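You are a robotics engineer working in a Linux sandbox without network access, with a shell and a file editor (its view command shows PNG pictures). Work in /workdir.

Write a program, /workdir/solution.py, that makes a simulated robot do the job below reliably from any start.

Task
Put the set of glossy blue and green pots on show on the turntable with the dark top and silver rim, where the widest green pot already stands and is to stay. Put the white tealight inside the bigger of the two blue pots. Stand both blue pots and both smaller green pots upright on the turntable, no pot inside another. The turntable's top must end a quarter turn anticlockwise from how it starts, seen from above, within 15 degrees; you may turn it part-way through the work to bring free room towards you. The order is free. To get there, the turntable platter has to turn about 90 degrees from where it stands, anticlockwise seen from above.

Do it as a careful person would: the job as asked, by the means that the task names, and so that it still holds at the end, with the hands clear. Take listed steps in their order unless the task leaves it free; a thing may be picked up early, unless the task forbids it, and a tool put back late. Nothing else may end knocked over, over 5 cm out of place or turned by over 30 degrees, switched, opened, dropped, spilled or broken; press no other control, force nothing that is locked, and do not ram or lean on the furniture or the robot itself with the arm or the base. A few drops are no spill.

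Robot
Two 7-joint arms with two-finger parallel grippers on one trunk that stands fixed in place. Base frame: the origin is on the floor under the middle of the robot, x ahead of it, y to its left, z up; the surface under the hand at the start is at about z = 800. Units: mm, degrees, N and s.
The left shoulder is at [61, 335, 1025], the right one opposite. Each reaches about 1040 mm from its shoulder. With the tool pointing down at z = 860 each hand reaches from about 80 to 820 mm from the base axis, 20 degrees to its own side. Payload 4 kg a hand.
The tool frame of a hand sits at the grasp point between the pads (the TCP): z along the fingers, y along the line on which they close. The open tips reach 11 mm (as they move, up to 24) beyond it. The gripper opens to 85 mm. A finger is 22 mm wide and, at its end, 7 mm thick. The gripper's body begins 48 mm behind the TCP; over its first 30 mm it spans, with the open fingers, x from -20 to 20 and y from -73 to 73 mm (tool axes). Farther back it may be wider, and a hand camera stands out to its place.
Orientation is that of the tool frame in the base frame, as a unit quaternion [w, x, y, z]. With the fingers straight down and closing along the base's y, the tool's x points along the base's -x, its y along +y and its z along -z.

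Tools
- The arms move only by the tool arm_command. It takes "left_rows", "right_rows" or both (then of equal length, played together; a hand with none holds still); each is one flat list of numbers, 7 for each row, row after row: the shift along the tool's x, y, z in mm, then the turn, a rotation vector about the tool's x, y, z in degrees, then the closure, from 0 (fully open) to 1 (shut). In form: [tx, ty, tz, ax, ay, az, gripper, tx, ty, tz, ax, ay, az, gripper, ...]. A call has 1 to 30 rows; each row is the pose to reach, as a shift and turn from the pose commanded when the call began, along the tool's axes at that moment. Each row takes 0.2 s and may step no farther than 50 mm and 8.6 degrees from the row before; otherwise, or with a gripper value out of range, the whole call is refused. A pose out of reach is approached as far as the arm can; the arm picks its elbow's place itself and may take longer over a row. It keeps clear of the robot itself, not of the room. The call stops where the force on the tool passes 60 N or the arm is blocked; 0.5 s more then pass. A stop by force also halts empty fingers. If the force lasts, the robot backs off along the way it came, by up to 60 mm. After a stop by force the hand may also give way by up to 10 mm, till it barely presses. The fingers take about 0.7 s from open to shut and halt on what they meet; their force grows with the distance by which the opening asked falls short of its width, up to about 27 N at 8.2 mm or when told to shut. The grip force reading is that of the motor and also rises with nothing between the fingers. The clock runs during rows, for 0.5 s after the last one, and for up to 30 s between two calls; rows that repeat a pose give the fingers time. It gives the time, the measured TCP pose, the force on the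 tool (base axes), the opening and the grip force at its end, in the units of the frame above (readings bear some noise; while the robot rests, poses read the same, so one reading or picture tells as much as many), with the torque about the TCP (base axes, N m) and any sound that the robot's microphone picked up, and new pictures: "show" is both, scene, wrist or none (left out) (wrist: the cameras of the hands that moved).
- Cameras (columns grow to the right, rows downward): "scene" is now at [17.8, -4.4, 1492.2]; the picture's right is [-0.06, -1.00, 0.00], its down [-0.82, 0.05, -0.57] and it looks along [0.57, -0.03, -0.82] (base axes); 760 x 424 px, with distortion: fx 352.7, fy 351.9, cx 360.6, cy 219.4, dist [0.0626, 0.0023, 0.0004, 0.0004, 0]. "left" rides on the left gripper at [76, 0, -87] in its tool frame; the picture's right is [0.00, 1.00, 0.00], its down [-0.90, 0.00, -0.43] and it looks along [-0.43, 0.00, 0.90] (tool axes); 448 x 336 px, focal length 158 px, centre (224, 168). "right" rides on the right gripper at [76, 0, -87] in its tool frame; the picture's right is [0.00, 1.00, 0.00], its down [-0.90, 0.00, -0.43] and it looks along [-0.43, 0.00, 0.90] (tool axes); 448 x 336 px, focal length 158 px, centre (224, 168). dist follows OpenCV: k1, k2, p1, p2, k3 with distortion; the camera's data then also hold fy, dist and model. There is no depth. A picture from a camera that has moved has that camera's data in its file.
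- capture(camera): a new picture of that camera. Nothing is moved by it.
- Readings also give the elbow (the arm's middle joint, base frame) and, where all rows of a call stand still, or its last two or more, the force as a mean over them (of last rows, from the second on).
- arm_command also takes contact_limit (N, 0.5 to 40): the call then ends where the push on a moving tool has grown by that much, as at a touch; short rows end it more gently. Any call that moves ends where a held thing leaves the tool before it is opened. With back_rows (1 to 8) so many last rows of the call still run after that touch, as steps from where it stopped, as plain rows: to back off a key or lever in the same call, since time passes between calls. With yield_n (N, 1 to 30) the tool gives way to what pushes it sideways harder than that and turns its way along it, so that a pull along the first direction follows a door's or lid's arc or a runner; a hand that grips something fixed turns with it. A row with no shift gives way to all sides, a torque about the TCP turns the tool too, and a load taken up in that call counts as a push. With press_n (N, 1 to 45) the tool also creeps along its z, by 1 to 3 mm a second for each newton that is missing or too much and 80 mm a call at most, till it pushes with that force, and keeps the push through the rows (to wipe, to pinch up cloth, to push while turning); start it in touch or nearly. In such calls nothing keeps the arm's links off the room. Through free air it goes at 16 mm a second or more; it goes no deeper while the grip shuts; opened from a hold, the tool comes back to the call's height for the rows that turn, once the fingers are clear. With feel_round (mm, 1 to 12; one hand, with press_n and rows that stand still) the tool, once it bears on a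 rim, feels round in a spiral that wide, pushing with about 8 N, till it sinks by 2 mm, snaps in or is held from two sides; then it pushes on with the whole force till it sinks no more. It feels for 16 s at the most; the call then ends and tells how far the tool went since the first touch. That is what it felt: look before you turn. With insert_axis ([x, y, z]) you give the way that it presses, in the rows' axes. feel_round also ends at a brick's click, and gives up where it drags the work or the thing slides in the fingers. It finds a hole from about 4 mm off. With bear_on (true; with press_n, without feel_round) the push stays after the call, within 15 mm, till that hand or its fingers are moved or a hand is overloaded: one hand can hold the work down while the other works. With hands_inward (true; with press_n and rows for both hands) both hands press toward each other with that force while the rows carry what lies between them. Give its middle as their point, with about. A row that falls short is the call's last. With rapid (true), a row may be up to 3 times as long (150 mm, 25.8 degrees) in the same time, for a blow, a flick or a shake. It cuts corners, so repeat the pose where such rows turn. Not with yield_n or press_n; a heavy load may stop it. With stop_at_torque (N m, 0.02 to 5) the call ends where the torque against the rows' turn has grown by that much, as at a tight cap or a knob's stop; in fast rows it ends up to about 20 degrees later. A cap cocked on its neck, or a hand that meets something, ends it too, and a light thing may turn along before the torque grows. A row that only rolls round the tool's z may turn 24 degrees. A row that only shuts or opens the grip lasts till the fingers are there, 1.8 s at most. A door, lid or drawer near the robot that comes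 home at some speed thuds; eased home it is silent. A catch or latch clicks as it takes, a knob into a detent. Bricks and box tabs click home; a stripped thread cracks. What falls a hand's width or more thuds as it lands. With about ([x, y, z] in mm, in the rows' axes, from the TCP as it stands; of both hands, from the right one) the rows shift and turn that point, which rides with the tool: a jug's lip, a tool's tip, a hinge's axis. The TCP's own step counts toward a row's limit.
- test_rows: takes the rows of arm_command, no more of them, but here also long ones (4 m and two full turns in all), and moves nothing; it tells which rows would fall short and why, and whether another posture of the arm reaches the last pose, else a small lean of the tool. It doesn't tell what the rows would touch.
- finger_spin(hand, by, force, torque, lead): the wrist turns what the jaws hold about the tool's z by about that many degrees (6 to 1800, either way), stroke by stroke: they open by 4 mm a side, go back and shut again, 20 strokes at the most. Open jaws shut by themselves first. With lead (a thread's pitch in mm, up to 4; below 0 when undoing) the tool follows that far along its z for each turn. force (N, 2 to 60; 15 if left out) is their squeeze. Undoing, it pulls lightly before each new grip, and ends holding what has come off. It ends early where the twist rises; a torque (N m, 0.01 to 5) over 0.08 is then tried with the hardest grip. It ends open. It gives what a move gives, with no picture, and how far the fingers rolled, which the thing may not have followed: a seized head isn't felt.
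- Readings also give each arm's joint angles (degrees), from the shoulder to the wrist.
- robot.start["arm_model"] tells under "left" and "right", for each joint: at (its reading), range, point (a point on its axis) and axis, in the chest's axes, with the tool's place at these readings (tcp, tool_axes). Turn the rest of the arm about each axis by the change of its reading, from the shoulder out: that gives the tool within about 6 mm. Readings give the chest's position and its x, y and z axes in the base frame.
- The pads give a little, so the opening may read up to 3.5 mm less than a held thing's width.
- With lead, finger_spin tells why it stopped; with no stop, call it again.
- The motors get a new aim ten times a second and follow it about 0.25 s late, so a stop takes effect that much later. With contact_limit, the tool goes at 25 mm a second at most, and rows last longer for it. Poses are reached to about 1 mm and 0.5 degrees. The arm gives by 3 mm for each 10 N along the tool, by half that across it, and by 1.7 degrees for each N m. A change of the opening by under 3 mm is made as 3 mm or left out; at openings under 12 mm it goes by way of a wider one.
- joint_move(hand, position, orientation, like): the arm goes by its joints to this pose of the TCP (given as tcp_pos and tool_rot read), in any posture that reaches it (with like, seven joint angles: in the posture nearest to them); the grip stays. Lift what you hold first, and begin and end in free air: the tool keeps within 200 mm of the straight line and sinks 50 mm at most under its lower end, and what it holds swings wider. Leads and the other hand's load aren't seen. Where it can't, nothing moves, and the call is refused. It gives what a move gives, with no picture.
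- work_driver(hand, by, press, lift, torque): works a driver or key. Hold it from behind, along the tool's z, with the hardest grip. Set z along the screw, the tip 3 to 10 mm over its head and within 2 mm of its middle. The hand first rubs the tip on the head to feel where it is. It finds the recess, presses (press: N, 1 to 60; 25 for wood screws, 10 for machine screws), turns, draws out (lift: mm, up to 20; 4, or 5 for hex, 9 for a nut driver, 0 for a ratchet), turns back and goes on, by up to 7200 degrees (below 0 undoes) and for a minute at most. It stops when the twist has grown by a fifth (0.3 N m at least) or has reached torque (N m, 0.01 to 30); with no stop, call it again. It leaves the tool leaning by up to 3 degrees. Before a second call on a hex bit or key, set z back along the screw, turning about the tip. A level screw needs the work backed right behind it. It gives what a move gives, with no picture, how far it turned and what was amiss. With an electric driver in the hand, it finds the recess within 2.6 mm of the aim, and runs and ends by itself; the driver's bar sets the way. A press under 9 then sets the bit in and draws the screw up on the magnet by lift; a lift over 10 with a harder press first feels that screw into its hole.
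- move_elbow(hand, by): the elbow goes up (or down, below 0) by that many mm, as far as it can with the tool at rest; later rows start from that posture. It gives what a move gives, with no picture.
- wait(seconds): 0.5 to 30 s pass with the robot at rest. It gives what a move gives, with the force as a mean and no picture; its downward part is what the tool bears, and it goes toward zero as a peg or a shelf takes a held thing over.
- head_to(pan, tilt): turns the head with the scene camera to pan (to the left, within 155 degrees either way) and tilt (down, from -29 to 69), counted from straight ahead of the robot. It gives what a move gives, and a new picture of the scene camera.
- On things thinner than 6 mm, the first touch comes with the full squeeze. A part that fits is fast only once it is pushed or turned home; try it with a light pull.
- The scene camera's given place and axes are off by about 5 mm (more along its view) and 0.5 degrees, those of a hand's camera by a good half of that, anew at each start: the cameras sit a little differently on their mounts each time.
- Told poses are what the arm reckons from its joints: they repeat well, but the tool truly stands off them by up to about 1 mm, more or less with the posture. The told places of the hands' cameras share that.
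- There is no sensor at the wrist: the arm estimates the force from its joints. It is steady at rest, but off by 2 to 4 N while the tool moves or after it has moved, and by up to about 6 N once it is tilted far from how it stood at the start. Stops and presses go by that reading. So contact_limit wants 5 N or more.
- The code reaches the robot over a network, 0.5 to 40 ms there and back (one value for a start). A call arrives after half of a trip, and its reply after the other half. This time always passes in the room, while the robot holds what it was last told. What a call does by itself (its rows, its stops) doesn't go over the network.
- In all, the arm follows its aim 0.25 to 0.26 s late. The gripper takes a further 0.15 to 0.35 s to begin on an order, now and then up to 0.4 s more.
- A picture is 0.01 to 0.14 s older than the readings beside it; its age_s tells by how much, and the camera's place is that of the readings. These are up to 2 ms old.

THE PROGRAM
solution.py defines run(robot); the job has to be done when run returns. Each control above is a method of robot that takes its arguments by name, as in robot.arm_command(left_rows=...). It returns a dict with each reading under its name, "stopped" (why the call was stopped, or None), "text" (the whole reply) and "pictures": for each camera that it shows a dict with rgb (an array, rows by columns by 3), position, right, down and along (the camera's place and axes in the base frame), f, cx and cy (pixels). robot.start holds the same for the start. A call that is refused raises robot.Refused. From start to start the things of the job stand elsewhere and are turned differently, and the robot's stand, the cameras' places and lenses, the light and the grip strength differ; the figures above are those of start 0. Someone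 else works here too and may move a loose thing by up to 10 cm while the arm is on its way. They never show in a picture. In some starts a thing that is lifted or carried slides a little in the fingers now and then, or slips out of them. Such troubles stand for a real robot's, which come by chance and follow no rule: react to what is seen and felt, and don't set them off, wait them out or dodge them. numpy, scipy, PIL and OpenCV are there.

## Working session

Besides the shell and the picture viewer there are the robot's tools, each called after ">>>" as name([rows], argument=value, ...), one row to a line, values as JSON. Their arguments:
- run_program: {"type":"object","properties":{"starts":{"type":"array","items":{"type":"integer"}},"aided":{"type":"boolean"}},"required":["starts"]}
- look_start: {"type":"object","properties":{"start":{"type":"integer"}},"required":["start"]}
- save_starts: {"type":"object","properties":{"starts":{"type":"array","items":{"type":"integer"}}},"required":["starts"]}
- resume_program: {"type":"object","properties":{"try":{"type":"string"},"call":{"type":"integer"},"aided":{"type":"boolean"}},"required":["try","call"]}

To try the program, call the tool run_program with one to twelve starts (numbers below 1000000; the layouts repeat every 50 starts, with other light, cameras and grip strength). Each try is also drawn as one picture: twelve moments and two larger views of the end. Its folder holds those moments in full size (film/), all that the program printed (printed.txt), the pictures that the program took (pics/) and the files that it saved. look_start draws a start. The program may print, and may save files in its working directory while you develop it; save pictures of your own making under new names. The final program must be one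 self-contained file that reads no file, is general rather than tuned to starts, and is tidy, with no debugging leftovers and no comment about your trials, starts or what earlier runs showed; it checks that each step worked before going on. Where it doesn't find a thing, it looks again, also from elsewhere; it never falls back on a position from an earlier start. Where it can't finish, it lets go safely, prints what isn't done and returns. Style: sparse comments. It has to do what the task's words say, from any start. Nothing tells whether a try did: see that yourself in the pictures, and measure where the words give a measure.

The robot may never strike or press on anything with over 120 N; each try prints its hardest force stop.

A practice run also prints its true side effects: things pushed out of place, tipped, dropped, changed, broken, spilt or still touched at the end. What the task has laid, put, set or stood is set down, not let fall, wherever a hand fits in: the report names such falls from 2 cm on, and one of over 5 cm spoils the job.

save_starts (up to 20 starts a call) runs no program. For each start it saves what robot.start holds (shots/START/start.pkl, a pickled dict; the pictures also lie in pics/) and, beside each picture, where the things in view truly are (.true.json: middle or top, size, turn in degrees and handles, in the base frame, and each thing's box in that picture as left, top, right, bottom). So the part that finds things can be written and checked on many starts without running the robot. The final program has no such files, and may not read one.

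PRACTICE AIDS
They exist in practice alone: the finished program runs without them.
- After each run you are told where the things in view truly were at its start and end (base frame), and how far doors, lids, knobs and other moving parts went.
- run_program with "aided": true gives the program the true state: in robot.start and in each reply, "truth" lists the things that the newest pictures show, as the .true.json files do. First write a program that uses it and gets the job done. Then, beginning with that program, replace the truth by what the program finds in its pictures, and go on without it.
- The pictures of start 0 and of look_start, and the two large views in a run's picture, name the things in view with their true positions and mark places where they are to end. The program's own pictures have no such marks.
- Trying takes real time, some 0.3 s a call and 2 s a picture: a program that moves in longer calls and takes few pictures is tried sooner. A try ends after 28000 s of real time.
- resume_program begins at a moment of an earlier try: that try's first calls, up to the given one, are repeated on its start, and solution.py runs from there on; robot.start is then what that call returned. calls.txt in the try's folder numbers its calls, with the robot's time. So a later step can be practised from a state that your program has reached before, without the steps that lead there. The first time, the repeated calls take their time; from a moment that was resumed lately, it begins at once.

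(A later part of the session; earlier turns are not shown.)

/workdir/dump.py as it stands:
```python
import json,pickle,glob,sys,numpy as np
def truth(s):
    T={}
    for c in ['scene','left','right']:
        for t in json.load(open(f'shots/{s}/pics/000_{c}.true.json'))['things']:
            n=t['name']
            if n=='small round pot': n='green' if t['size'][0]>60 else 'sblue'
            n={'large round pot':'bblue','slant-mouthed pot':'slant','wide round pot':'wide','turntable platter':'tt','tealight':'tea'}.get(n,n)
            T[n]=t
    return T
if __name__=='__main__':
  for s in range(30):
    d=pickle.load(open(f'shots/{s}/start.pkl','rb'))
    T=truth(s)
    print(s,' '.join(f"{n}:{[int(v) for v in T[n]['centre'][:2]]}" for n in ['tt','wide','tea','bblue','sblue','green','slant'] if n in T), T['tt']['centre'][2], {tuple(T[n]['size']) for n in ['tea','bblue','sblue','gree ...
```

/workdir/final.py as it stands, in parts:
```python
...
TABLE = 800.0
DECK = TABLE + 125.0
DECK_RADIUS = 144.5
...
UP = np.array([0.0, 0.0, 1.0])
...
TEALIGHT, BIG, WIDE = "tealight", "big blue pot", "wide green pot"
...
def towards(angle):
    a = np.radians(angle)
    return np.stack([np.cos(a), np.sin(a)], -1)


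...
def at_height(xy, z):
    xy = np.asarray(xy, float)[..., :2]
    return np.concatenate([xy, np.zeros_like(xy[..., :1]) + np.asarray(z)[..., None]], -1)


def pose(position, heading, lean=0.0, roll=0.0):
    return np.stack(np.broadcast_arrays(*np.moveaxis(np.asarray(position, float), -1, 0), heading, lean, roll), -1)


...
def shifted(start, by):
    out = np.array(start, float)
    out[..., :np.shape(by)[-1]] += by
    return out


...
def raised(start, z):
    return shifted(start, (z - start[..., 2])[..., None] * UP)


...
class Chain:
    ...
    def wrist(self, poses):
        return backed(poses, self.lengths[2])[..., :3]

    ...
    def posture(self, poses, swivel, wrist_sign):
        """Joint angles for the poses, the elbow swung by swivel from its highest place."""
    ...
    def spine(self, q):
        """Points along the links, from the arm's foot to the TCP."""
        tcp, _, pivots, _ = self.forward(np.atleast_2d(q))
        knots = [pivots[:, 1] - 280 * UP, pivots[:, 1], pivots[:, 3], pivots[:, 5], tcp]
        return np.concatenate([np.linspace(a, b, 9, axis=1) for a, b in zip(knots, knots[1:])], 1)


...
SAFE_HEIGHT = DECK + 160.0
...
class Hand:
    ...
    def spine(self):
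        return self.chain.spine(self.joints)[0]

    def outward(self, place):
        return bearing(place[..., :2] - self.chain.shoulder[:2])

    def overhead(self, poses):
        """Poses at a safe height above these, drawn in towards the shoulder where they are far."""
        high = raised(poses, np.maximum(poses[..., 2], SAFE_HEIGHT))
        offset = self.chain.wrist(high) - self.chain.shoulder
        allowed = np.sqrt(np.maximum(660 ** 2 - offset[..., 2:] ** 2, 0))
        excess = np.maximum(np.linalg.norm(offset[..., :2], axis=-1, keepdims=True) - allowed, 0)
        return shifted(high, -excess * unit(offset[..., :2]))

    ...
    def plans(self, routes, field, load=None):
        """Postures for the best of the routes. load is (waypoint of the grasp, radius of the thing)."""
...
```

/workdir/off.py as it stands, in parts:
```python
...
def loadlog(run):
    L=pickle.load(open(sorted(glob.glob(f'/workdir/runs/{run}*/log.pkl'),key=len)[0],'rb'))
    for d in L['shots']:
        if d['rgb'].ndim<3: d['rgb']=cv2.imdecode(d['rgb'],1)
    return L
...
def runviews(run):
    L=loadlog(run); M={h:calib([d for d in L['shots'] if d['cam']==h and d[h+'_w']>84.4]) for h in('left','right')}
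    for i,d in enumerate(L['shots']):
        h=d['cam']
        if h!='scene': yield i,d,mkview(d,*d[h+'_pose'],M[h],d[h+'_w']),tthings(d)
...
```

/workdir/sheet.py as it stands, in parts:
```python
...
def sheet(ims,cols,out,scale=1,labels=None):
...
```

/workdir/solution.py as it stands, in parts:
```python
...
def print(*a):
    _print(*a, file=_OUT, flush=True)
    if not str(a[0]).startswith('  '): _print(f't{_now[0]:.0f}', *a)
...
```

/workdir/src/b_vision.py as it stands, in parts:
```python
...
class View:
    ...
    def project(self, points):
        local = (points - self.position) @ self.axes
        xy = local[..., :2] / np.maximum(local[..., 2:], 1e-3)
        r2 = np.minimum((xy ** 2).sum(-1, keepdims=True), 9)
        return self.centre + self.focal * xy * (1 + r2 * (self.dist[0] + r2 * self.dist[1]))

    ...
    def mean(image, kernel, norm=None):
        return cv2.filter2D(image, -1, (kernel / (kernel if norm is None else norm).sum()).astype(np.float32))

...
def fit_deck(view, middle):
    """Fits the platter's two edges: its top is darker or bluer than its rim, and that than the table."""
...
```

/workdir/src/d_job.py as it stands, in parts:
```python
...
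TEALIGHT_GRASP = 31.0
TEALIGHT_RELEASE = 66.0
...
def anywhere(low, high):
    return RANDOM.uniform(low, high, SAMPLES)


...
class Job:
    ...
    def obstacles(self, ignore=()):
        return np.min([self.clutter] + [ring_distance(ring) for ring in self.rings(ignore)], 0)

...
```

```bash
cd /workdir; cat src/z_dev.py; cat off.py; cat tr.py; cat dv.sh; cat t17.py
```

```text
# ---- development wrapper
import pickle, time, traceback
_LOG = dict(shots=[], calls=[])
_OUT = open('dev.txt', 'w'); _print = print
def print(*a):
    _print(*a, file=_OUT, flush=True)
    if not str(a[0]).startswith('  '): _print(f't{_now[0]:.0f}', *a)
_now = [0.0]
def _f(v): return np.round(np.asarray(v, float), 1).tolist()
class _Proxy:
    def __init__(s, robot):
        s._r = robot; s.start = robot.start; s.Refused = robot.Refused; s.n = 0; s.last = dict(robot.start); s.truth = None
        _LOG['start'] = {k: v for k, v in robot.start.items()}
    def __getattr__(s, name):
        def f(**kw):
            s.n += 1
            try: r = getattr(s._r, name)(**kw)
            except s._r.Refused as e:
                print(f'  #{s.n} {name} REFUSED {e}'); raise
            s.last.update(r); _now[0] = s.last['time_s']
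            rec = {k: v for k, v in r.items() if k not in ('pictures', 'text')}
            _LOG['calls'].append((s.n, name, kw, rec))
            if name == 'capture':
                cam = kw['camera']; d = dict(r['pictures'][cam]); d.update(cam=cam, truth=r.get('truth'), n=s.n, tag=f'#{s.n}')
                for h in ('left', 'right'):
                    d[h + '_pose'] = (np.array(s.last[h + '_tcp_pos']), Rotation.from_quat(np.roll(s.last[h + '_tool_rot'], -1)).as_matrix())
                    d[h + '_w'] = s.last[h + '_gripper_width']; d[h + '_q'] = s.last[h + '_joint angles']
                _LOG['shots'].append(d); s.truth = r.get('truth')
                print(f'  #{s.n} shot {len(_LOG["shots"]) - 1} {cam}')
            elif name == 'test_rows':
                if any('fall short' in k for k in r): print(f'  #{s.n} test', r['text'][:260])
            else:
                h = kw.get('hand') or ('left' if 'left_rows' in kw else 'right')
                print(f"  #{s.n} {name[:5]} {h[0]} t{s.last['time_s']:.0f} p{_f(s.last[h + '_tcp_pos'])} w{s.last[h + '_gripper_width']} el{s.last[h + '_elbow'][2]:.0f} J{np.round(s.last[h + '_joint angles']).astype(int).tolist()} F{s.last[h + '_force']}", ('STOP ' + r['stopped'][:110]) if r['stopped'] else '', {k: v for k, v in r.items() if 'sound' in k or 'heard' in k} or '')
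            return r
        return f
def _truth(job):
    tr = job.body.robot.truth
    T = {}
    for t in ((tr['things'] if isinstance(tr, dict) else tr) or []):
        n = t['name']
        if n == 'small round pot': n = 'middle green pot' if max(t['size']) > 60 else 'small blue pot'
        T[{'large round pot': BIG, 'slant-mouthed pot': 'small green pot', 'wide round pot': WIDE, 'turntable platter': 'tt'}.get(n, n)] = t
    return T
def _spy(cls, name, after):
    old = getattr(cls, name)
    def new(self, *a, **k):
        t0 = time.process_time(); out = old(self, *a, **k); after(self, out, time.process_time() - t0, *a, **k); return out
    setattr(cls, name, new)
def _a_locate(job, fit, dt, view, name):
    t = _truth(job).get(name); _LOG['shots'][-1].setdefault('wanted', []).append((name, None if fit is None else tuple(fit)))
    print('   locate', name, None if fit is None else (_f(fit.place), round(float(fit.quality), 2), fit.yaw and round(float(fit.yaw)),
          'err', t and _f(fit.place[:2] - t['centre'][:2]), t and t.get('yaw'), 'up', name != TEALIGHT and is_upright(view, name, fit.place)))
def _a_inspect(job, seen, dt, view):
    T = _truth(job); _LOG['shots'][-1]['inspect'] = dict(middle=job.middle, seen=seen, shown=dict(job.shown), turn=job.turn)
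    print('   inspect', _f(job.middle), 'err', 'tt' in T and _f(job.middles[-1] - T['tt']['centre'][:2]), 'turn', round(job.turn, 1), {n[:9]: (_f(o), n in T and _f(job.places[n][:2] - T[n]['centre'][:2])) for n, o in seen.items()})
def _a_plans(hand, plans, dt, routes, field, load=None):
    if routes.shape[1] > 1: print('   plans', hand.side, len(plans), plans and round(max(p.score for p in plans), 1), f'{dt:.1f}s')
def _a_begin(job, out, dt, routes_for, ignore=(), load=None, hands=None):
    hand, route = out
    if len(route) > 1: print('   route', hand.side, list(ignore), 'room', _f(hand.room(route[None], job.obstacles(ignore), load, 1)), [np.round(r).astype(int).tolist() for r in route[[2, -3]]])
_spy(Job, 'locate', _a_locate); _spy(Job, 'inspect', _a_inspect); _spy(Hand, 'plans', _a_plans); _spy(Job, 'begin', _a_begin)
_spy(Job, 'survey', lambda job, out, dt, *a: print('   survey', {n: _f(p) for n, p in job.places.items()}, f'{dt:.1f}s'))
_run = run
def run(robot):
    try: _run(_Proxy(robot))
    except Exception: print('CRASH', traceback.format_exc())
    finally:
        for d in _LOG['shots']: d['rgb'] = cv2.imencode('.png', d['rgb'])[1]
        pickle.dump(_LOG, open('log.pkl', 'wb')); _OUT.close()
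import pickle,json
exec(open('/workdir/src/a_base.py').read()); exec(open('/workdir/src/b_vision.py').read())
from dump import truth
from sheet import sheet
np.set_printoptions(linewidth=200,suppress=True,precision=2)
NM={'tea':TEALIGHT,'bblue':BIG,'sblue':'small blue pot','green':'middle green pot','slant':'small green pot','wide':WIDE}
def q2R(q): return Rotation.from_quat([q[1],q[2],q[3],q[0]]).as_matrix()
def mkview(pic,p=None,R=None,mount=None,w=85.):
    if p is None: return View(pic,pic['position'],np.array([pic['right'],pic['down'],pic['along']]).T)
    v=View(pic,p+R@mount[0],R@mount[1])
    for lo,hi,o in hand_parts(w)[:5]:
        v.hide_hull(p+np.array([(x,y,z) for x in(lo,hi) for y,z in o])@R.T)
    return v
def errof(m): return np.r_[m[0]-CAMERA_PLACE,Rotation.from_matrix(m[1]@CAMERA_AXES.T).as_rotvec(degrees=True)]
def calib(pics): return calibrate(View(pics[0],CAMERA_PLACE,CAMERA_AXES),np.minimum(np.max([View(p,CAMERA_PLACE,CAMERA_AXES).grey for p in pics],0),1))
def start_views(s):
    d=pickle.load(open(f'shots/{s}/start.pkl','rb')); V=[mkview(d['pictures']['scene'])]
    C={h:Chain(d,h) for h in('left','right')}
    for h in C:
        pic=d['pictures'][h]; V.append(mkview(pic,np.array(d[h+'_tcp_pos']),q2R(d[h+'_tool_rot']),calib([pic])))
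    for h in C:
        sp=C[h].spine(np.radians(d[h+'_joint angles']))[0]; V[0].hide_balls(sp,np.full(len(sp),62.))
        for lo,hi,o in hand_parts(85): V[0].hide_hull(np.array(d[h+'_tcp_pos'])+np.array([(x,y,z) for x in(lo,hi) for y,z in o])@q2R(d[h+'_tool_rot']).T)
    return d,V
import glob
def loadlog(run):
    L=pickle.load(open(sorted(glob.glob(f'/workdir/runs/{run}*/log.pkl'),key=len)[0],'rb'))
    for d in L['shots']:
        if d['rgb'].ndim<3: d['rgb']=cv2.imdecode(d['rgb'],1)
    return L
def tthings(d):
    tr=d['truth']; T={}
    for t in ((tr['things'] if isinstance(tr,dict) else tr) or []):
        n=t['name']
        if n=='small round pot': n='middle green pot' if max(t['size'])>60 else 'small blue pot'
        T[{'large round pot':BIG,'slant-mouthed pot':'small green pot','wide round pot':WIDE,'turntable platter':'tt'}.get(n,n)]=t
    return T
def runviews(run):
    L=loadlog(run); M={h:calib([d for d in L['shots'] if d['cam']==h and d[h+'_w']>84.4]) for h in('left','right')}
    for i,d in enumerate(L['shots']):
        h=d['cam']
        if h!='scene': yield i,d,mkview(d,*d[h+'_pose'],M[h],d[h+'_w']),tthings(d)
def runs(pat): return sorted(p.split('/')[-2] for q in pat.split() for p in glob.glob(f'/workdir/runs/{q}*/log.pkl'))
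import sys
exec(open('off.py').read())
from lib0 import things
L=loadlog(sys.argv[1]+'/' if False else sys.argv[1]); last={}
for i,d in enumerate(L['shots']):
    tr=d['truth']; tr=tr['things'] if isinstance(tr,dict) else tr
    for t in tr or []:
        n=t['name']
        if not('pot' in n or 'tealight' in n or n=='turntable base'): continue
        if n=='small round pot': n='green' if max(t['size'])>60 else 'sblue'
        k=np.array([*t['centre'],t.get('tilt',0)],float)
        if n not in last or np.abs(k-last[n]).max()>6: print(i,d['tag'],n[:7],k.astype(int).tolist(),t.get('yaw'),end=' | '); last[n]=k
print()
sed -e 's/ J\[[^]]*\]//' -e 's/STOP stopped in \(row [0-9]*\) ([a-z]* hand): the force on the tool changed.*/TOUCH \1/' -e 's/np.float32//' -e 's/arm_c //' -e 's/\.0\b//g' -e 's/, /,/g' /workdir/runs/$1*/dev.txt | cut -c1-${2:-220}
import sys
exec(open('off.py').read())
U={}
for run in runs(sys.argv[1]):
    out=[]
    for i,d,v,T in runviews(run):
        if 'inspect' in d and 'tt' in T:
            c=np.array(T['tt']['centre'][:2]); m,q=fit_deck(v,c+(7,-5)); out.append(f"{d['cam'][0]}{np.linalg.norm(m-c):.0f}/{q:.2f}")
        for n,f in d.get('wanted',[]):
            if f and n!=TEALIGHT and n in T:
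                r=is_upright(v,n,f[0]); o=v.position-f[0]-KINDS[n].height*UP
                if r is not None: U.setdefault((n,T[n]['tilt']>30,np.degrees(np.arctan2(o[2],np.hypot(*o[:2])))>68),[]).append(r)
    print(run,' '.join(out))
for k in sorted(U): print(k,len(U[k]),np.percentile(U[k],[0,50,90,100]))
```

```bash
cd /workdir; ls runs | tail -20; ./dv.sh 012_start5 190 | head -120
```

```text
002_start1
004_start0
005_start0
006_start11
007_start11
008_start11
009_start11
010_start11
011_start0
012_start1
012_start11
012_start2
012_start3
012_start4
012_start5
  #1 joint l t6 p[329.3,620.5,1165.5] w85.1 el1445 F[1.2,1.8,-0.3]  
  #2 joint r t11 p[330,-620.2,1164.9] w85.1 el1445 F[-1.7,-0.5,-0.4]  
  #3 shot 0 scene
  #4 shot 1 left
  #5 shot 2 right
  #6 joint l t16 p[600.9,128.6,1084.9] w85.1 el1439 F[0.7,1.5,-0.9]  
  #7 shot 3 left
   inspect [830,52.5] err [0,2.5] turn 0 {'wide gree': ([69.9,33],[-3.1,2.5])}
   survey {'wide green pot': [899.9,85.5,925],'big blue pot': [291.9,-111.9,800],'small blue pot': [265.4,157.9,800],'middle green pot': [271.3,36.3,800],'small green pot': [380.8,-240.7,800
   plans left 120 48.6 0.7s
   plans right 120 44 0.7s
  #8 joint l t23 p[380.1,-83.7,1085.1] w85.1 el1390 F[3.6,0.1,0.2]  
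   route left ['tealight','big blue pot'] room [55.3] [[380,-84,831,-52,0,0],[292,-112,910,-50,0,0]]
  #10 l t24 p[380.7,-83.9,910] w85.1 el1366 F[2.9,0.8,1]  
  #11 shot 4 left
   locate tealight ([383,-80,800],0.69,None,'err',[0,0],146,'up',False)
   locate tealight ([383,-80,800],0.69,None,'err',[0,0],146,'up',False)
  #12 l t25 p[382.3,-80,886.5] w85.1 el1360 F[1.5,-1,-0.3]  
  #13 shot 5 left
   locate tealight ([384,-80,800],0.68,None,'err',[1,0],146,'up',False)
  #14 l t28 p[383.8,-79.6,829.9] w85.1 el1340 F[1.5,0.2,1.2]  
  #15 shot 6 left
   locate tealight ([384,-81,800],0.76,None,'err',[1,-1],146,'up',False)
  #16 l t31 p[383.9,-79.7,830.7] w37.2 el1340 F[1.4,0.2,1.3]  
  #17 l t32 p[384.4,-80,910.3] w37.2 el1366 F[2,1.3,-1.1]  
  #18 l t33 p[249.7,-62.9,909.4] w37.2 el1404 F[1.9,-0.2,-0.1]  
  #19 shot 7 left
   locate big blue pot ([292.9,-102.4,800],0.93,-156,'err',[-0.1,1.6],-155,'up',(0.22195064))
  #21 l t36 p[291,-107.6,910.7] w37.2 el1376 F[1.6,-1,0.5]  
  #22 l t37 p[289.6,-107.2,897.4] w37.2 el1371 F[1.7,-1.1,0.7]  
  #23 shot 8 left
   locate big blue pot ([293.4,-102.7,800],0.91,-156,'err',[0.4,1.3],-155,'up',None)
  #24 l t38 p[289.5,-108.1,898] w37.2 el1372 F[0.2,-0.4,1.2]  
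  #25 l t42 p[289.8,-107.6,866.3] w37.2 el1361 F[0.7,-1.1,0.1]  
  #26 l t43 p[289.6,-107.5,866.2] w41.6 el1361 F[0.6,-0.9,0.3]  
  #27 l t45 p[289.6,-107.5,866.3] w23.5 el1361 F[0.7,-0.1,0.2]  
  #28 l t46 p[289.9,-107.4,910.2] w23.5 el1375 F[1.2,0,-0.9]  
  #29 l t48 p[289.9,-107.3,910] w85.1 el1375 F[1.3,0.1,-0.9]  
  #30 l t49 p[328,-54.9,910.2] w85.1 el1386 F[2.2,-1,-1.1]  
  #31 shot 9 left
   locate big blue pot ([293.6,-103.3,800],0.95,-155,'err',[-0.4,1.7],-155,'up',(0.9681769))
  #32 l t50 p[327.9,-54.9,1085.3] w85.1 el1412 F[0.5,-1.9,-0.1]  
   plans left 120 37.4 0.8s
   plans right 120 43.7 0.6s
  #33 joint l t57 p[329.5,620,1164.5] w85.1 el1418 F[1.7,-0.7,-1.4]  
  #34 joint r t61 p[336,-156.6,1084.7] w85.1 el1419 F[-1.6,-0.9,-1.7]  
   route right ['big blue pot'] room [25.4] [[295,-105,828,128,47,0],[838,-34,953,59,47,0]]
  #36 r t63 p[335,-157.5,889.8] w85.1 el1352 F[-2.5,-2.1,-1.8]  
  #37 shot 10 right
   locate big blue pot ([292.9,-103.7,800],0.89,-153,'err',[-1.1,1.3],-155,'up',(0.45590723))
  #38 r t64 p[319.4,-137,865.8] w85.1 el1342 F[-0.8,-2.7,-1.2]  
  #39 shot 11 right
   locate big blue pot ([292.6,-103,800],0.86,-153,'err',[-1.4,2],-155,'up',(0.6201066))
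  #40 r t67 p[294.6,-105,828.5] w85.1 el1318 F[-1.1,-3.1,-1.8]  
  #41 shot 12 right
   locate big blue pot ([292.8,-103,800],0.94,-153,'err',[-1.2,2],-155,'up',(1.0940264))
  #42 r t69 p[294.8,-104.8,828.8] w71.9 el1318 F[-1.2,-2.8,-1.6]  
  #43 r t70 p[294.8,-104.5,908.8] w71.9 el1372 F[-2.6,-2.2,-3.3]  
  #44 r t74 p[764.5,-153.7,981.8] w71.9 el1316 F[-1.4,-2.5,-1.5]  
  #45 r t75 p[837.3,-33.9,982.7] w71.9 el1245 F[-2.8,-2.4,-3]  
  #46 r t80 p[837.9,-33.4,953.6] w71.9 el1235 F[-1.5,-2.4,-2.4] TOUCH row 22
  #47 r t82 p[837.9,-33.4,953.4] w84.7 el1235 F[-1.4,-2.4,-2.7]  
  #48 r t83 p[813.1,-74,998.4] w84.7 el1279 F[-1.2,-2,-2.5]  
  #49 r t84 p[813,-73.9,998.3] w84.7 el1279 F[-1.3,-2,-2.4]  
  #50 shot 13 right
   locate big blue pot ([837.7,-32,925],0.89,135,'err',[-0.3,1],136,'up',(0.7075399))
  #51 r t86 p[619.9,-53.4,1084.5] w84.7 el1426 F[-1.4,-0.6,0.1]  
  #52 shot 14 right
   inspect [830,50.2] err [0,-2] turn -0.7 {'wide gree': ([74.9,35.2],[-2.8,-0.5]),'big blue ': ([6,-83.9],[-1.2,-1.3])}
   plans left 120 40.4 0.6s
   plans right 120 42.5 0.7s
  #53 joint r t92 p[320.5,-13.7,1085.4] w84.7 el1401 F[-1.2,-1,-2.1]  
   route right ['middle green pot'] room [25.8] [[275,33,824,135,47,0],[753,6,949,1,47,0]]
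  #55 r t94 p[320.8,-13.5,884.7] w84.7 el1321 F[-3.9,-0.8,-3.1]  
  #56 shot 15 right
   locate middle green pot ([270.4,38.4,800],0.96,None,'err',[-0.6,0.4],-17,'up',(0.21095859))
  #57 r t95 p[302.7,5.4,860.5] w84.7 el1308 F[-2.3,-0.6,-2]  
  #58 shot 16 right
   locate middle green pot ([270.4,38.3,800],0.93,None,'err',[-0.6,0.3],-17,'up',(0.24834073))
  #59 r t98 p[274.2,35.1,824.5] w84.7 el1284 F[-2.2,1,-2]  
  #60 shot 17 right
   locate middle green pot ([270.6,38.5,800],0.94,None,'err',[-0.4,0.5],-17,'up',(0.27597538))
  #61 r t100 p[274.1,35.1,824.7] w61.6 el1284 F[-2.1,0.9,-2]  
  #62 r t102 p[273,34.1,1023.4] w61.6 el1394 F[-2.2,-2.2,-3]  
  #63 r t106 p[615.5,5,979.3] w60.7 el1363 F[-4,-2.4,-0.3]  
  #64 r t108 p[753.2,5.9,979.4] w60.7 el1302 F[0.3,-2.2,-0.4]  
  #65 r t112 p[752.3,6.3,953.2] w60.7 el1294 F[-1.9,-1.3,0.5] TOUCH row 19
  #66 r t114 p[751.5,5.6,953.3] w60.7 el1294 F[-1.2,-0.8,2.4] TOUCH row 5
  #67 r t115 p[751.4,5.6,953.1] w75.7 el1294 F[-0.8,-0.7,1.1]  
  #68 r t116 p[704.4,4.8,998.1] w75.7 el1334 F[-1.5,-0.7,-0.1]  
  #69 r t118 p[704.4,5,998.2] w85.1 el1334 F[-1.4,-0.7,-0.1]  
  #70 shot 18 right
   locate middle green pot ([752.2,9.7,925],0.9,None,'err',[0.2,-0.3],-147,'up',(0.19925056))
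  #71 r t120 p[619.4,-54.1,1085.2] w85.1 el1399 F[-0.7,-0.1,-0.5]  
  #72 shot 19 right
   inspect [830,49.8] err [0,-1.2] turn -0.8 {'wide gree': ([74.5,35.5],[-1.7,-1.2]),'big blue ': ([6.5,-84.2],[-1.5,-1.8]),'middle gr': ([-78.5,-38.6],[0.1,-0.6])}
   plans left 69 30 0.6s
   plans right 120 21.7 0.8s
  #73 joint r t127 p[329.5,-620.5,1165] w85.1 el1445 F[-2,-0.3,-0.2]  
  #74 joint l t136 p[599.7,205.3,1124.9] w85.1 el1413 F[2.8,-1.2,-3.1]  
   route left ['platter','wide green pot','big blue pot','middle green pot'] room [39.7] [[658,166,919,-34,90,90],[685,21,919,11,90,90]]
  #76 l t137 p[599.6,205.4,1125.2] w48 el1413 F[3.2,-1.4,-2.4]  
  #77 l t138 p[657.7,164.5,964.3] w48 el1278 F[0.8,-1.3,-1]  
  #78 l t139 p[679.8,152.2,919.2] w48 el1235 F[2.7,-0.4,-0.4]  
  #79 l t141 p[706.3,132.1,918.9] w48 el1232 F[1.9,1.2,-2.3]  
  #80 l t143 p[706.8,132.4,918.5] w11.7 el1232 F[2.8,1.1,-0.6]  
  #81 l t148 p[684.9,21.9,918.7] w11.7 el1193 F[0.1,4,-1.6]  
  #82 l t150 p[686.2,21,919.5] w48 el1192 F[3.7,1.5,-1.9]  
  #83 l t151 p[626.5,8.8,919.6] w48 el1197 F[2.2,0.4,-3.8]  
  #84 l t153 p[678.2,152.4,917.8] w48 el1227 F[1.6,-0.7,-0.5]  
  #85 l t155 p[707.3,131.3,919.1] w48 el1233 F[1.1,0.7,-2.3]  
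  #86 l t156 p[707.3,131.3,918.6] w11.7 el1233 F[2.3,-0.1,-2]  
  #87 l t162 p[685.5,22.1,918.5] w11.7 el1204 F[0.2,1.9,-0.2]  
  #88 l t163 p[685.4,21.2,919.8] w48 el1205 F[1.9,-0.3,-0.4]  
  #89 l t165 p[626.6,9.2,918.7] w48 el1209 F[2.6,1.3,-1.1]  
  #90 l t166 p[557.3,-5.4,1124.3] w48 el1357 F[0.9,2.2,-1.3]  
  #91 l t168 p[556.9,-5.4,1123.4] w85.1 el1356 F[1.4,2.7,-0.7]  
  #92 joint l t172 p[609.6,131.2,1084.9] w85.1 el1331 F[2.1,1,0.5]  
  #93 shot 20 left
   inspect [829,52.2] err [-1,2.2] turn 91.2 {'wide gree': ([-38.5,72.2],[-0.5,0.4]),'big blue ': ([87.1,4.9],[1.3,1.8]),'middle gr': ([46.1,-81.8],[1.1,2.8])}
```

```bash
cd /workdir; python3 tr.py 012_start5; python3 tr.py 012_start1/ 2>/dev/null || true; cat runs/012_start5*/printed.txt | head -30; cat sheet.py
```

```text
0 #3 tealigh [383, -80, 808, 0] 146.0 | 0 #3 large r [293, -104, 827, 0] -155.0 | 0 #3 green [271, 38, 821, 0] -17.0 | 0 #3 sblue [267, 162, 821, 0] 104.0 | 0 #3 slant-m [382, -238, 818, 0] 161.0 | 3 #7 wide ro [903, 83, 952, 0] -98.0 | 3 #7 turntab [830, 50, 851, 0] -90.0 | 7 #19 tealigh [249, -63, 888, 1] 155.0 | 8 #23 tealigh [290, -107, 876, 1] 80.0 | 9 #31 tealigh [296, -104, 813, 0] 82.0 | 13 #50 tealigh [838, -34, 938, 0] 13.0 | 13 #50 large r [838, -33, 952, 0] 136.0 | 18 #70 green [752, 10, 946, 0] -147.0 | 20 #93 tealigh [914, 61, 938, 0] 105.0 | 20 #93 large r [912, 60, 952, 0] -132.0 | 20 #93 green [871, -27, 946, 0] -56.0 | 20 #93 wide ro [795, 121, 952, 0] -6.0 | 24 #111 sblue [788, -23, 946, 0] 27.0 | 29 #129 slant-m [423, -225, 811, 159] -16.0 | 36 #151 slant-m [743, 41, 936, 159] 39.0 | 
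t230 Looking again: stopped in row 3 (right hand): the held thing left the tool; the commanded pose is now the measured one.
t299 Done; the platter has turned 92 degrees.
import pickle,cv2,numpy as np,sys
def sheet(ims,cols,out,scale=1,labels=None):
    h=max(i.shape[0] for i in ims); w=max(i.shape[1] for i in ims)
    L=[]
    for k,i in enumerate(ims):
        c=np.zeros((h,w,3),np.uint8); c[:i.shape[0],:i.shape[1]]=i
        if scale!=1: c=cv2.resize(c,None,fx=scale,fy=scale,interpolation=cv2.INTER_CUBIC)
        if labels: cv2.putText(c,str(labels[k]),(3,14),0,0.5,(255,0,0),1)
        L.append(c)
    while len(L)%cols: L.append(np.zeros_like(L[0]))
    cv2.imwrite(out,np.vstack([np.hstack(L[i:i+cols]) for i in range(0,len(L),cols)])[...,::-1])
if __name__=='__main__':
    S=pickle.load(open(sys.argv[1]+'/shots.pkl','rb'))
    idx=eval(sys.argv[2]); 
    sheet([S[i]['rgb'] for i in idx],int(sys.argv[3]),'v/s.png',float(sys.argv[4]) if len(sys.argv)>4 else 1,[f"{i} {S[i]['tag']}" for i in idx])
```

```bash
cd /workdir; ./dv.sh 012_start5 190 | sed -n '121,200p' | grep -n -B12 -A6 "left the tool" | head -60; echo ======; sed -e 's/ J\[[^]]*\]//' runs/012_start1/dev.txt | grep -B14 -A3 "left the tool" | cut -c1-190 | head -50
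```

```text
30-  #114 joint r t220 p[367,-172.6,1084.5] w84.7 el1415 F[-1.7,-1.4,0.5]  
31-   route right ['small green pot'] room [12.7] [[379,-234,826,-78,44,0],[737,41,951,17,44,0]]
32-  #116 r t222 p[366.8,-173.6,890.6] w84.7 el1357 F[-2.4,-1.1,2.4]  
33-  #117 shot 26 right
34-   locate small green pot ([382.9,-238.2,800],0.94,None,'err',[0.9,-0.2],161,'up',(0.31064615))
35-  #118 r t223 p[373.2,-194.9,864.6] w84.7 el1348 F[-2,-2.2,3.8]  
36-  #119 shot 27 right
37-   locate small green pot ([382.7,-238.3,800],0.94,None,'err',[0.7,-0.3],161,'up',(0.28833404))
38-  #120 r t226 p[382,-231.6,825.6] w84.7 el1330 F[-0.7,-0.3,1.7]  
39-  #121 shot 28 right
40-   locate small green pot ([383,-238.9,800],0.96,None,'err',[1,-0.9],161,'up',(0.24733743))
41-  #122 r t228 p[382,-231.3,825.9] w50.8 el1331 F[-0.6,-0.2,1.8]  
42:  #123 r t230 p[381.2,-233,906] w31.2 el1379 F[-0.7,0.3,1.3] STOP stopped in row 3 (right hand): the held thing left the tool; the commanded pose is now the measured one 
43:Looking again: stopped in row 3 (right hand): the held thing left the tool; the commanded pose is now the measured one.
44-  #124 r t231 p[381.4,-232.7,906.1] w51.3 el1379 F[-0.9,0.5,1.4]  
45-  #125 r t232 p[371.3,-191.7,949.6] w51.3 el1388 F[-0.1,-1.4,-0.2]  
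46-  #126 r t234 p[372.1,-191.8,949] w85.1 el1387 F[-0.3,-1.3,0.4]  
47-  #127 r t235 p[372.4,-192.7,1085.5] w85.1 el1419 F[-0.5,0,1.1]  
48-  #128 joint r t242 p[330.5,-620,1164.3] w85.1 el1352 F[-0.2,-1.8,2.3]  
49-  #129 shot 29 scene
======
   plans left 120 40.0 0.6s
   plans right 120 45.3 0.7s
  #114 joint r t208 p[409.6, -12.0, 1084.7] w85.3 el1427 F[-1.4, 0.9, -2.1]  
   route right ['small blue pot'] room [25.6] [[399, 37, 826, 102, 33, 0], [784, -78, 951, 30, 33, 0]]
  #116 arm_c r t210 p[408.1, -11.6, 902.1] w85.3 el1384 F[-2.1, 0.0, -1.6]  
  #117 shot 25 right
   locate small blue pot ([398.9, 44.0, 800.0], 0.79, None, 'err', [-1.1, 1.0], -108.0, 'up', np.float32(0.061253324))
  #118 arm_c r t211 p[406.2, 9.3, 871.3] w85.3 el1368 F[-2.5, 0.4, -0.6]  
  #119 shot 26 right
   locate small blue pot ([399.1, 43.5, 800.0], 0.76, None, 'err', [-0.9, 0.5], -108.0, 'up', np.float32(0.08182371))
  #120 arm_c r t214 p[399.2, 39.0, 825.9] w85.3 el1342 F[-2.1, 0.7, -0.9]  
  #121 shot 27 right
   locate small blue pot ([398.6, 44.8, 800.0], 0.77, None, 'err', [-1.4, 1.8], -108.0, 'up', np.float32(0.09008527))
  #122 arm_c r t216 p[399.2, 38.9, 826.1] w51.2 el1343 F[-2.6, 1.0, -0.9]  
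  #123 arm_c r t218 p[400.6, 39.4, 906.4] w40.3 el1381 F[-2.7, 1.6, -2.0] STOP stopped in row 3 (right hand): the held thing left the tool; the commanded pose is now the measured one 
Looking again: stopped in row 3 (right hand): the held thing left the tool; the commanded pose is now the measured one.
  #124 arm_c r t219 p[400.5, 39.2, 906.3] w60.9 el1381 F[-3.6, 0.8, -1.3]  
  #125 arm_c r t220 p[407.0, 6.3, 956.0] w60.9 el1402 F[-2.1, -0.1, -1.2]  
  #126 arm_c r t221 p[407.0, 6.4, 956.2] w84.8 el1402 F[-1.7, 0.8, -1.6]  
```

```bash
cd /workdir; cat runs/012_start5/calls.txt | sed -n '118,126p' | cut -c1-200; cat > e6.py <<'EOF'
import numpy as np
from scipy.spatial.transform import Rotation
def run(robot):
    r=robot.start
    def show(tag,r):
        print(tag,r['right_tcp_pos'],r['right_gripper_width'],r['right_grasp_force'],r['stopped'])
    r=robot.arm_command(right_rows=[0]*6+[1]); show('shut',r)
    w=r['right_gripper_width']; c=1-(w-3)/85.2
    r=robot.arm_command(right_rows=[0]*6+[c]); show('eased',r)
    R=Rotation.from_quat(np.roll(r['right_tool_rot'],-1)).as_matrix()
    rows=[]
    for k in (1,2,3): rows+=list(R.T@np.array([0,0,80*k/3]))+[0,0,0,c]
    r=robot.arm_command(right_rows=rows); show('lift',r)
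    r=robot.wait(seconds=2); show('wait',r)
    r=robot.capture(camera='right')
    tr=r['truth']; tr=tr['things'] if isinstance(tr,dict) else tr
    for t in tr:
        if 'pot' in t['name']: print(t['name'],t['centre'],t.get('tilt'))
EOF
cp e6.py solution.py
```

```text
118 222.7 s arm_command
119 222.7 s capture
120 225.9 s arm_command
121 226.0 s capture
122 228.1 s arm_command
123 229.6 s arm_command
124 230.9 s arm_command
125 232.2 s arm_command
126 233.5 s arm_command
```

>>> resume_program(try="012_start5", call=121, aided=true)

```text
start 5: the program ran to its end; ended at 233 s after 5 calls; force stops 0; side effects: pot green small was dropped, not set down; picture: runs/013_start5/film.png
truly, at the start (base frame, mm): tealight middle [383.0, -80.0, 808.0], turned 146.0 degrees; large round pot middle [293.0, -104.0, 827.0], turned -155.0 degrees; top of the turntable top [830.0, 50.0, 925.0], turned -90.0 degrees; small round pot middle [271.0, 38.0, 821.0], turned -17.0 degrees; small round pot middle [267.0, 162.0, 821.0], turned 104.0 degrees; turntable platter middle [830.0, 50.0, 919.0], turned to -0.0 degrees (shut 0.0, open 90.0); slant-mouthed pot middle [382.0, -238.0, 818.0], turned 161.0 degrees; wooden rib middle [530.0, 243.0, 803.0], turned -20.0 degrees; rolling pin middle [485.0, -290.0, 828.0], turned -90.0 degrees; drill clutch ring middle [613.0, 458.0, 958.0], turned to 320.4 degrees (shut 0.0, open 320.0); cordless drill middle [558.0, 449.0, 893.0], turned 10.0 degrees; drill chuck with its bit middle [650.0, 465.0, 958.0], turned to 0.0 degrees (shut 0.0, open 90.0); cut-out clay disc middle [580.0, -280.0, 809.0], turned -90.0 degrees; cut-out clay disc middle [600.0, -260.0, 809.0], turned -90.0 degrees; scrap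 dish middle [600.0, -280.0, 818.0], turned -90.0 degrees; cut-out clay disc middle [600.0, -300.0, 809.0], turned -90.0 degrees
truly, at the end (base frame, mm): tealight middle [914.0, 61.0, 938.0], turned 105.0 degrees; large round pot middle [912.0, 60.0, 952.0], turned -132.0 degrees; top of the turntable top [830.0, 50.0, 925.0], turned 2.0 degrees; small round pot middle [872.0, -27.0, 946.0], turned -56.0 degrees; small round pot middle [788.0, -23.0, 946.0], turned 27.0 degrees; turntable platter middle [830.0, 50.0, 919.0], turned to 92.1 degrees (shut 0.0, open 90.0); slant-mouthed pot middle [327.0, -246.0, 818.0], turned 154.0 degrees; rolling pin middle [485.0, -290.0, 828.0], turned -90.0 degrees; cut-out clay disc middle [580.0, -280.0, 809.0], turned -90.0 degrees; cut-out clay disc middle [600.0, -260.0, 809.0], turned -90.0 degrees; scrap dish middle [600.0, -280.0, 818.0], turned -90.0 degrees; cut-out clay disc middle [600.0, -300.0, 809.0], turned -90.0 degrees; cut-out clay disc middle [620.0, -280.0, 809.0], turned -90.0 degrees; wheel speed dial middle [470.0, 672.0, 854.0], turned to 0.0 degrees (shut 0.0, open 240.0); water bowl middle [320.0, 730.0, 831.0], turned -90.0 degrees; bisque test tile middle [470.0, -570.0, 804.0], turned -90.0 degrees
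truly, parts that move: turntable platter turns from 0 (shut) to 90 (open) degrees: -0 at the start, -0 to 92.2 on the way, 92.1 at the end; drill clutch ring turns from 0 (shut) to 320 (open) degrees: 320.4 at the start, 320.4 to 320.4 on the way, 320.4 at the end; drill chuck with its bit turns from 0 (shut) to 90 (open) degrees: 0 at the start, 0 to 0 on the way, 0 at the end; wheel speed dial turns from 0 (shut) to 240 (open) degrees: 0 at the start, 0 to 0 on the way, 0 at the end; wheel direction switch slides from 0 (shut) to 12 (open) mm: -0 at the start, -0 to -0 on the way, -0 at the end; wheel power switch slides from 0 (shut) to 12 (open) mm: -0 at the start, -0 to -0 on the way, -0 at the end
shut [382.0, -231.3, 826.1] 50.8 44.6 None
eased [382.0, -231.3, 826.1] 50.8 19.9 None
lift [381.6, -231.7, 906.3] 48.0 0.1 stopped in row 3 (right hand): the held thing left the tool; the commanded pose is now the measured one
wait [381.6, -231.6, 906.2] 48.0 0.0 None
large round pot [912.0, 60.0, 952.0] 0
small round pot [872.0, -27.0, 946.0] 0
small round pot [788.0, -23.0, 946.0] 0
slant-mouthed pot [327.0, -246.0, 818.0] 0
```

```bash
cd /workdir; cat > e6.py <<'EOF'
import numpy as np
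from scipy.spatial.transform import Rotation
def run(robot):
    r=robot.start
    def show(tag,r):
        tr=robot.capture(camera='right')['truth']; tr=tr['things'] if isinstance(tr,dict) else tr
        print(tag,round(r['time_s'],1),r['right_tcp_pos'],r['right_gripper_width'],r['right_grasp_force'],r['stopped'],[(t['centre'],t.get('tilt'),t.get('yaw')) for t in tr if 'slant' in t['name']])
    r=robot.arm_command(right_rows=[0]*6+[1]); show('shut',r)
    c=1
    R=Rotation.from_quat(np.roll(r['right_tool_rot'],-1)).as_matrix()
    for k in range(10):
        r=robot.arm_command(right_rows=list(R.T@np.array([0,0,8.]))+[0,0,0,c]); show('lift',r)
        if r['stopped']: break
    r=robot.wait(seconds=2); show('wait',r)
EOF
cp e6.py solution.py
```

```text
(no output)
```

>>> resume_program(try="012_start5", call=121, aided=true)

```text
start 5: the program ran to its end; ended at 238 s after 24 calls; force stops 0; side effects: pot green small is still touched; picture: runs/014_start5/film.png
truly, at the start (base frame, mm): tealight middle [383.0, -80.0, 808.0], turned 146.0 degrees; large round pot middle [293.0, -104.0, 827.0], turned -155.0 degrees; top of the turntable top [830.0, 50.0, 925.0], turned -90.0 degrees; small round pot middle [271.0, 38.0, 821.0], turned -17.0 degrees; small round pot middle [267.0, 162.0, 821.0], turned 104.0 degrees; turntable platter middle [830.0, 50.0, 919.0], turned to -0.0 degrees (shut 0.0, open 90.0); slant-mouthed pot middle [382.0, -238.0, 818.0], turned 161.0 degrees; wooden rib middle [530.0, 243.0, 803.0], turned -20.0 degrees; rolling pin middle [485.0, -290.0, 828.0], turned -90.0 degrees; drill clutch ring middle [613.0, 458.0, 958.0], turned to 320.4 degrees (shut 0.0, open 320.0); cordless drill middle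 [558.0, 449.0, 893.0], turned 10.0 degrees; drill chuck with its bit middle [650.0, 465.0, 958.0], turned to 0.0 degrees (shut 0.0, open 90.0); cut-out clay disc middle [580.0, -280.0, 809.0], turned -90.0 degrees; cut-out clay disc middle [600.0, -260.0, 809.0], turned -90.0 degrees; scrap dish middle [600.0, -280.0, 818.0], turned -90.0 degrees; cut-out clay disc middle [600.0, -300.0, 809.0], turned -90.0 degrees
truly, at the end (base frame, mm): large round pot middle [912.0, 60.0, 952.0], turned -132.0 degrees; top of the turntable top [830.0, 50.0, 925.0], turned 2.0 degrees; small round pot middle [872.0, -27.0, 946.0], turned -56.0 degrees; small round pot middle [788.0, -23.0, 946.0], turned 27.0 degrees; turntable platter middle [830.0, 50.0, 919.0], turned to 92.1 degrees (shut 0.0, open 90.0); slant-mouthed pot middle [383.0, -238.0, 891.0], turned 160.0 degrees; rolling pin middle [485.0, -290.0, 828.0], turned -90.0 degrees; cut-out clay disc middle [580.0, -280.0, 809.0], turned -90.0 degrees; cut-out clay disc middle [600.0, -260.0, 809.0], turned -90.0 degrees; scrap dish middle [600.0, -280.0, 818.0], turned -90.0 degrees; cut-out clay disc middle [600.0, -300.0, 809.0], turned -90.0 degrees; cut-out clay disc middle [620.0, -280.0, 809.0], turned -90.0 degrees; wheel speed dial middle [470.0, 672.0, 854.0], turned to 0.0 degrees (shut 0.0, open 240.0); water bowl middle [320.0, 730.0, 831.0], turned -90.0 degrees; bisque test tile middle [470.0, -570.0, 804.0], turned -90.0 degrees; drill direction selector middle [568.0, 454.0, 932.0], slid to 4.0 (shut -4.0, open 4.0)
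truly, parts that move: turntable platter turns from 0 (shut) to 90 (open) degrees: -0 at the start, -0 to 92.1 on the way, 92.1 at the end; drill clutch ring turns from 0 (shut) to 320 (open) degrees: 320.4 at the start, 320.4 to 320.4 on the way, 320.4 at the end; drill chuck with its bit turns from 0 (shut) to 90 (open) degrees: 0 at the start, 0 to 0 on the way, 0 at the end; wheel speed dial turns from 0 (shut) to 240 (open) degrees: 0 at the start, 0 to 0 on the way, 0 at the end; drill direction selector slides from -4 (shut) to 4 (open) mm: 4 at the start, 4 to 4 on the way, 4 at the end
shut 227.8 [382.0, -231.4, 826.0] 50.8 44.6 None [([383.0, -238.0, 818.0], 0, 161.0)]
lift 228.5 [381.7, -231.7, 834.3] 50.8 0.1 None [([383.0, -238.0, 819.0], 1, 160.0)]
lift 229.3 [382.0, -231.5, 842.3] 51.3 44.7 None [([383.0, -237.0, 827.0], 2, 160.0)]
lift 230.0 [381.6, -232.0, 850.1] 51.3 44.8 None [([383.0, -238.0, 835.0], 2, 160.0)]
lift 230.7 [381.8, -232.2, 858.2] 51.3 44.6 None [([383.0, -238.0, 843.0], 2, 160.0)]
lift 231.4 [381.4, -231.3, 866.1] 51.3 44.6 None [([383.0, -237.0, 851.0], 2, 160.0)]
lift 232.2 [381.1, -231.7, 873.5] 51.3 44.4 None [([383.0, -238.0, 859.0], 2, 160.0)]
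lift 232.9 [381.2, -232.0, 881.9] 51.3 44.9 None [([383.0, -238.0, 867.0], 2, 160.0)]
lift 233.8 [381.8, -231.5, 889.9] 51.3 45.1 None [([383.0, -237.0, 875.0], 2, 160.0)]
lift 234.5 [381.4, -231.8, 898.1] 51.3 44.9 None [([383.0, -238.0, 883.0], 2, 160.0)]
lift 235.2 [381.4, -232.0, 905.9] 51.3 44.9 None [([383.0, -238.0, 891.0], 2, 160.0)]
wait 237.8 [381.4, -231.9, 905.7] 51.3 44.8 None [([383.0, -238.0, 891.0], 2, 160.0)]
```

```bash
cd /workdir; python3 t17.py "011 012"; cat > t18.py <<'EOF'
import sys
exec(open('off.py').read())
exec(open('src/c_motion.py').read()); exec(open('src/d_job.py').read())
L=loadlog('012_start11')
class R: start=L['start']
job=Job(R)
for h in job.body.hands:
    print(h.side,np.degrees(h.chain.low).round(),np.degrees(h.chain.high).round(),h.chain.lengths,h.chain.shoulder)
print([l for l in open('runs/012_start11/dev.txt') if 'survey' in l or 'plans' in l][:5])
print([l for l in open('runs/012_start1/dev.txt') if 'survey' in l or 'plans' in l][:5])
EOF
python3 t18.py
```

```text
011_start0 l5/0.62 l6/0.55 r3/0.54 r3/0.40 r4/0.38 r3/0.38 l4/0.47 r9/0.40
012_start1 l2/0.59 r4/0.50 r2/0.46 r2/0.43 r2/0.43 r2/0.44 r2/0.42 l1/0.47 r9/0.39
012_start11 l4/0.66 l3/0.58 r2/0.46 r10/0.48 r10/0.41 r11/0.44 l3/0.48 r10/0.42
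012_start2 r2/0.58 r2/0.50 r4/0.51 l1/0.49 r2/0.42 r2/0.41 l3/0.47 r3/0.40
012_start3 r3/0.63 r3/0.58 r4/0.58 r3/0.45 r3/0.46 r3/0.44 l3/0.49 r3/0.42
012_start4 l3/0.64 r4/0.56 r5/0.51 r4/0.41 r4/0.43 r4/0.40 l3/0.55 r10/0.39
012_start5 l2/0.64 r2/0.53 r3/0.50 l2/0.51 r3/0.41 r2/0.40 l2/0.51 l2/0.49 r11/0.39
('big blue pot', False, np.False_) 21 [0.07 0.18 0.41 0.54]
('big blue pot', False, np.True_) 32 [0.07 0.14 0.21 0.51]
('middle green pot', False, np.False_) 4 [0.21 0.27 0.33 0.35]
('middle green pot', False, np.True_) 24 [0.17 0.24 0.31 0.37]
('small blue pot', False, np.False_) 3 [0.07 0.09 0.1  0.1 ]
('small blue pot', False, np.True_) 24 [0.04 0.07 0.1  0.11]
('small blue pot', True, np.True_) 4 [0.94 1.04 1.07 1.08]
('small green pot', False, np.False_) 6 [0.17 0.31 0.44 0.47]
('small green pot', False, np.True_) 21 [0.16 0.29 0.43 0.63]
('small green pot', True, np.True_) 4 [0.91 0.98 1.   1.01]
left [-175. -126. -175.    2. -175. -117. -175.] [175. 126. 175. 145. 175. 117. 175.] [420.76 314.46 309.5 ] [  60.87  335.39 1024.8 ]
right [-175. -126. -175.    2. -175. -117. -175.] [175. 126. 175. 145. 175. 117. 175.] [420.73 314.45 309.5 ] [  58.83 -335.21 1024.8 ]
["   survey {'wide green pot': [955.8, 33.8, 925.0], 'big blue pot': [301.9, -186.8, 800.0], 'small blue pot': [287.6, 279.2, 800.0], 'middle green pot': [463.0, -72.8, 800.0], 'small green pot': [401.9, 19.4, 800.0], 'tealight': [354.0, -380.0, 800.0]} 1.7s\n", '   plans left 0 [] 0.0s\n', '   plans right 0 [] 0.6s\n', '   plans left 120 43.9 0.8s\n', '   plans right 102 37.6 0.9s\n']
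["   survey {'wide green pot': [899.8, 34.1, 925.0], 'big blue pot': [305.8, -353.4, 800.0], 'small blue pot': [398.0, 41.4, 800.0], 'middle green pot': [340.5, 353.0, 800.0], 'small green pot': [244.0, 148.6, 800.0], 'tealight': [231.5, -254.0, 800.0]} 1.7s\n", '   plans left 0 [] 0.0s\n', '   plans right 0 [] 0.0s\n', '   plans left 120 47.5 0.8s\n', '   plans right 120 43.3 0.8s\n']
```

```bash
cd /workdir; cat >> t18.py <<'EOF'
job.middle=np.array([890.,-10]); job.places={BIG:np.array([301.9,-186.8,800]),TEALIGHT:np.array([354.,-380,800])}
l,h=job.body.hands
sp=pose((330,620,SAFE_HEIGHT+80),10,25); l.rest=l.chain.spine(l.chain.posture(sp[None],np.zeros(1),1)[0])[0]
tealight,pot=job.places[TEALIGHT],job.places[BIG]; hand=h
grasp = pose(tealight + TEALIGHT_GRASP * UP, hand.outward(tealight) + anywhere(-120, 120))
inside = pose(pot + TEALIGHT_RELEASE * UP, hand.outward(pot) + anywhere(-40, 40))
hover, over = raised(grasp, TABLE + 110), raised(inside, TABLE + 110)
aside = shifted(over, -65 * towards(over[:, 3]))
routes=np.stack([hand.overhead(hover), hover, grasp, hover, aside, over, inside, over], 1)
print(np.linalg.norm(h.chain.wrist(routes)-h.chain.shoulder,axis=-1).mean(0))
print(len(h.plans(routes,job.obstacles([TEALIGHT,BIG]),(2,19))))
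print([l for l in open('runs/012_start11/dev.txt') if 'route' in l][:3])
EOF
python3 t18.py | tail -3; cat > t19.py <<'EOF'
import sys
exec(open('off.py').read())
ims=[]
for run,k in (('012_start5',-1),('012_start11',3),('012_start5',-2),('012_start3',-1)):
    V=[(i,d,v,T) for i,d,v,T in runviews(run) if 'inspect' in d]
    i,d,v,T=V[k]; c=np.array(T['tt']['centre'][:2]); m,q=fit_deck(v,c+(7,-5))
    im=cv2.resize(np.clip((d['rgb']/255.)**0.7*255,0,255).astype(np.uint8),None,fx=3,fy=3,interpolation=cv2.INTER_CUBIC)
    for cc,col in((c,(0,255,0)),(m,(255,0,0))):
        for z in (DECK,DECK-11):
            for p in v.project(at_height(cc+DECK_RADIUS*towards(np.arange(0,360,6.)),z)): cv2.circle(im,tuple(((p+.5)*3).astype(int)),1,col,-1)
    ims.append(im[30:560,300:1050]); print(run,m-c)
sheet(ims,2,'v/s.png')
EOF
python3 t19.py
```

```text
[475.19 356.42 320.18 356.42 298.56 344.99 322.21 344.99]
120
["   route left ['tealight'] room [24.0] [[353, -378, 828, -54, 21, 0], [443, -181, 828, -56, 21, 0]]\n", "   route left ['tealight', 'big blue pot'] room [23.5] [[446, -188, 831, -14, 0, 0], [302, -187, 910, -26, 0, 0]]\n", "   route left ['big blue pot'] room [17.4] [[309, -189, 828, -126, 58, 0], [888, -86, 953, -26, 58, 0]]\n"]
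012_start5 [-9.5 -5. ]
012_start11 [-8.  -5.5]
012_start5 [1.  1.5]
012_start3 [ 3.  -0.5]
```

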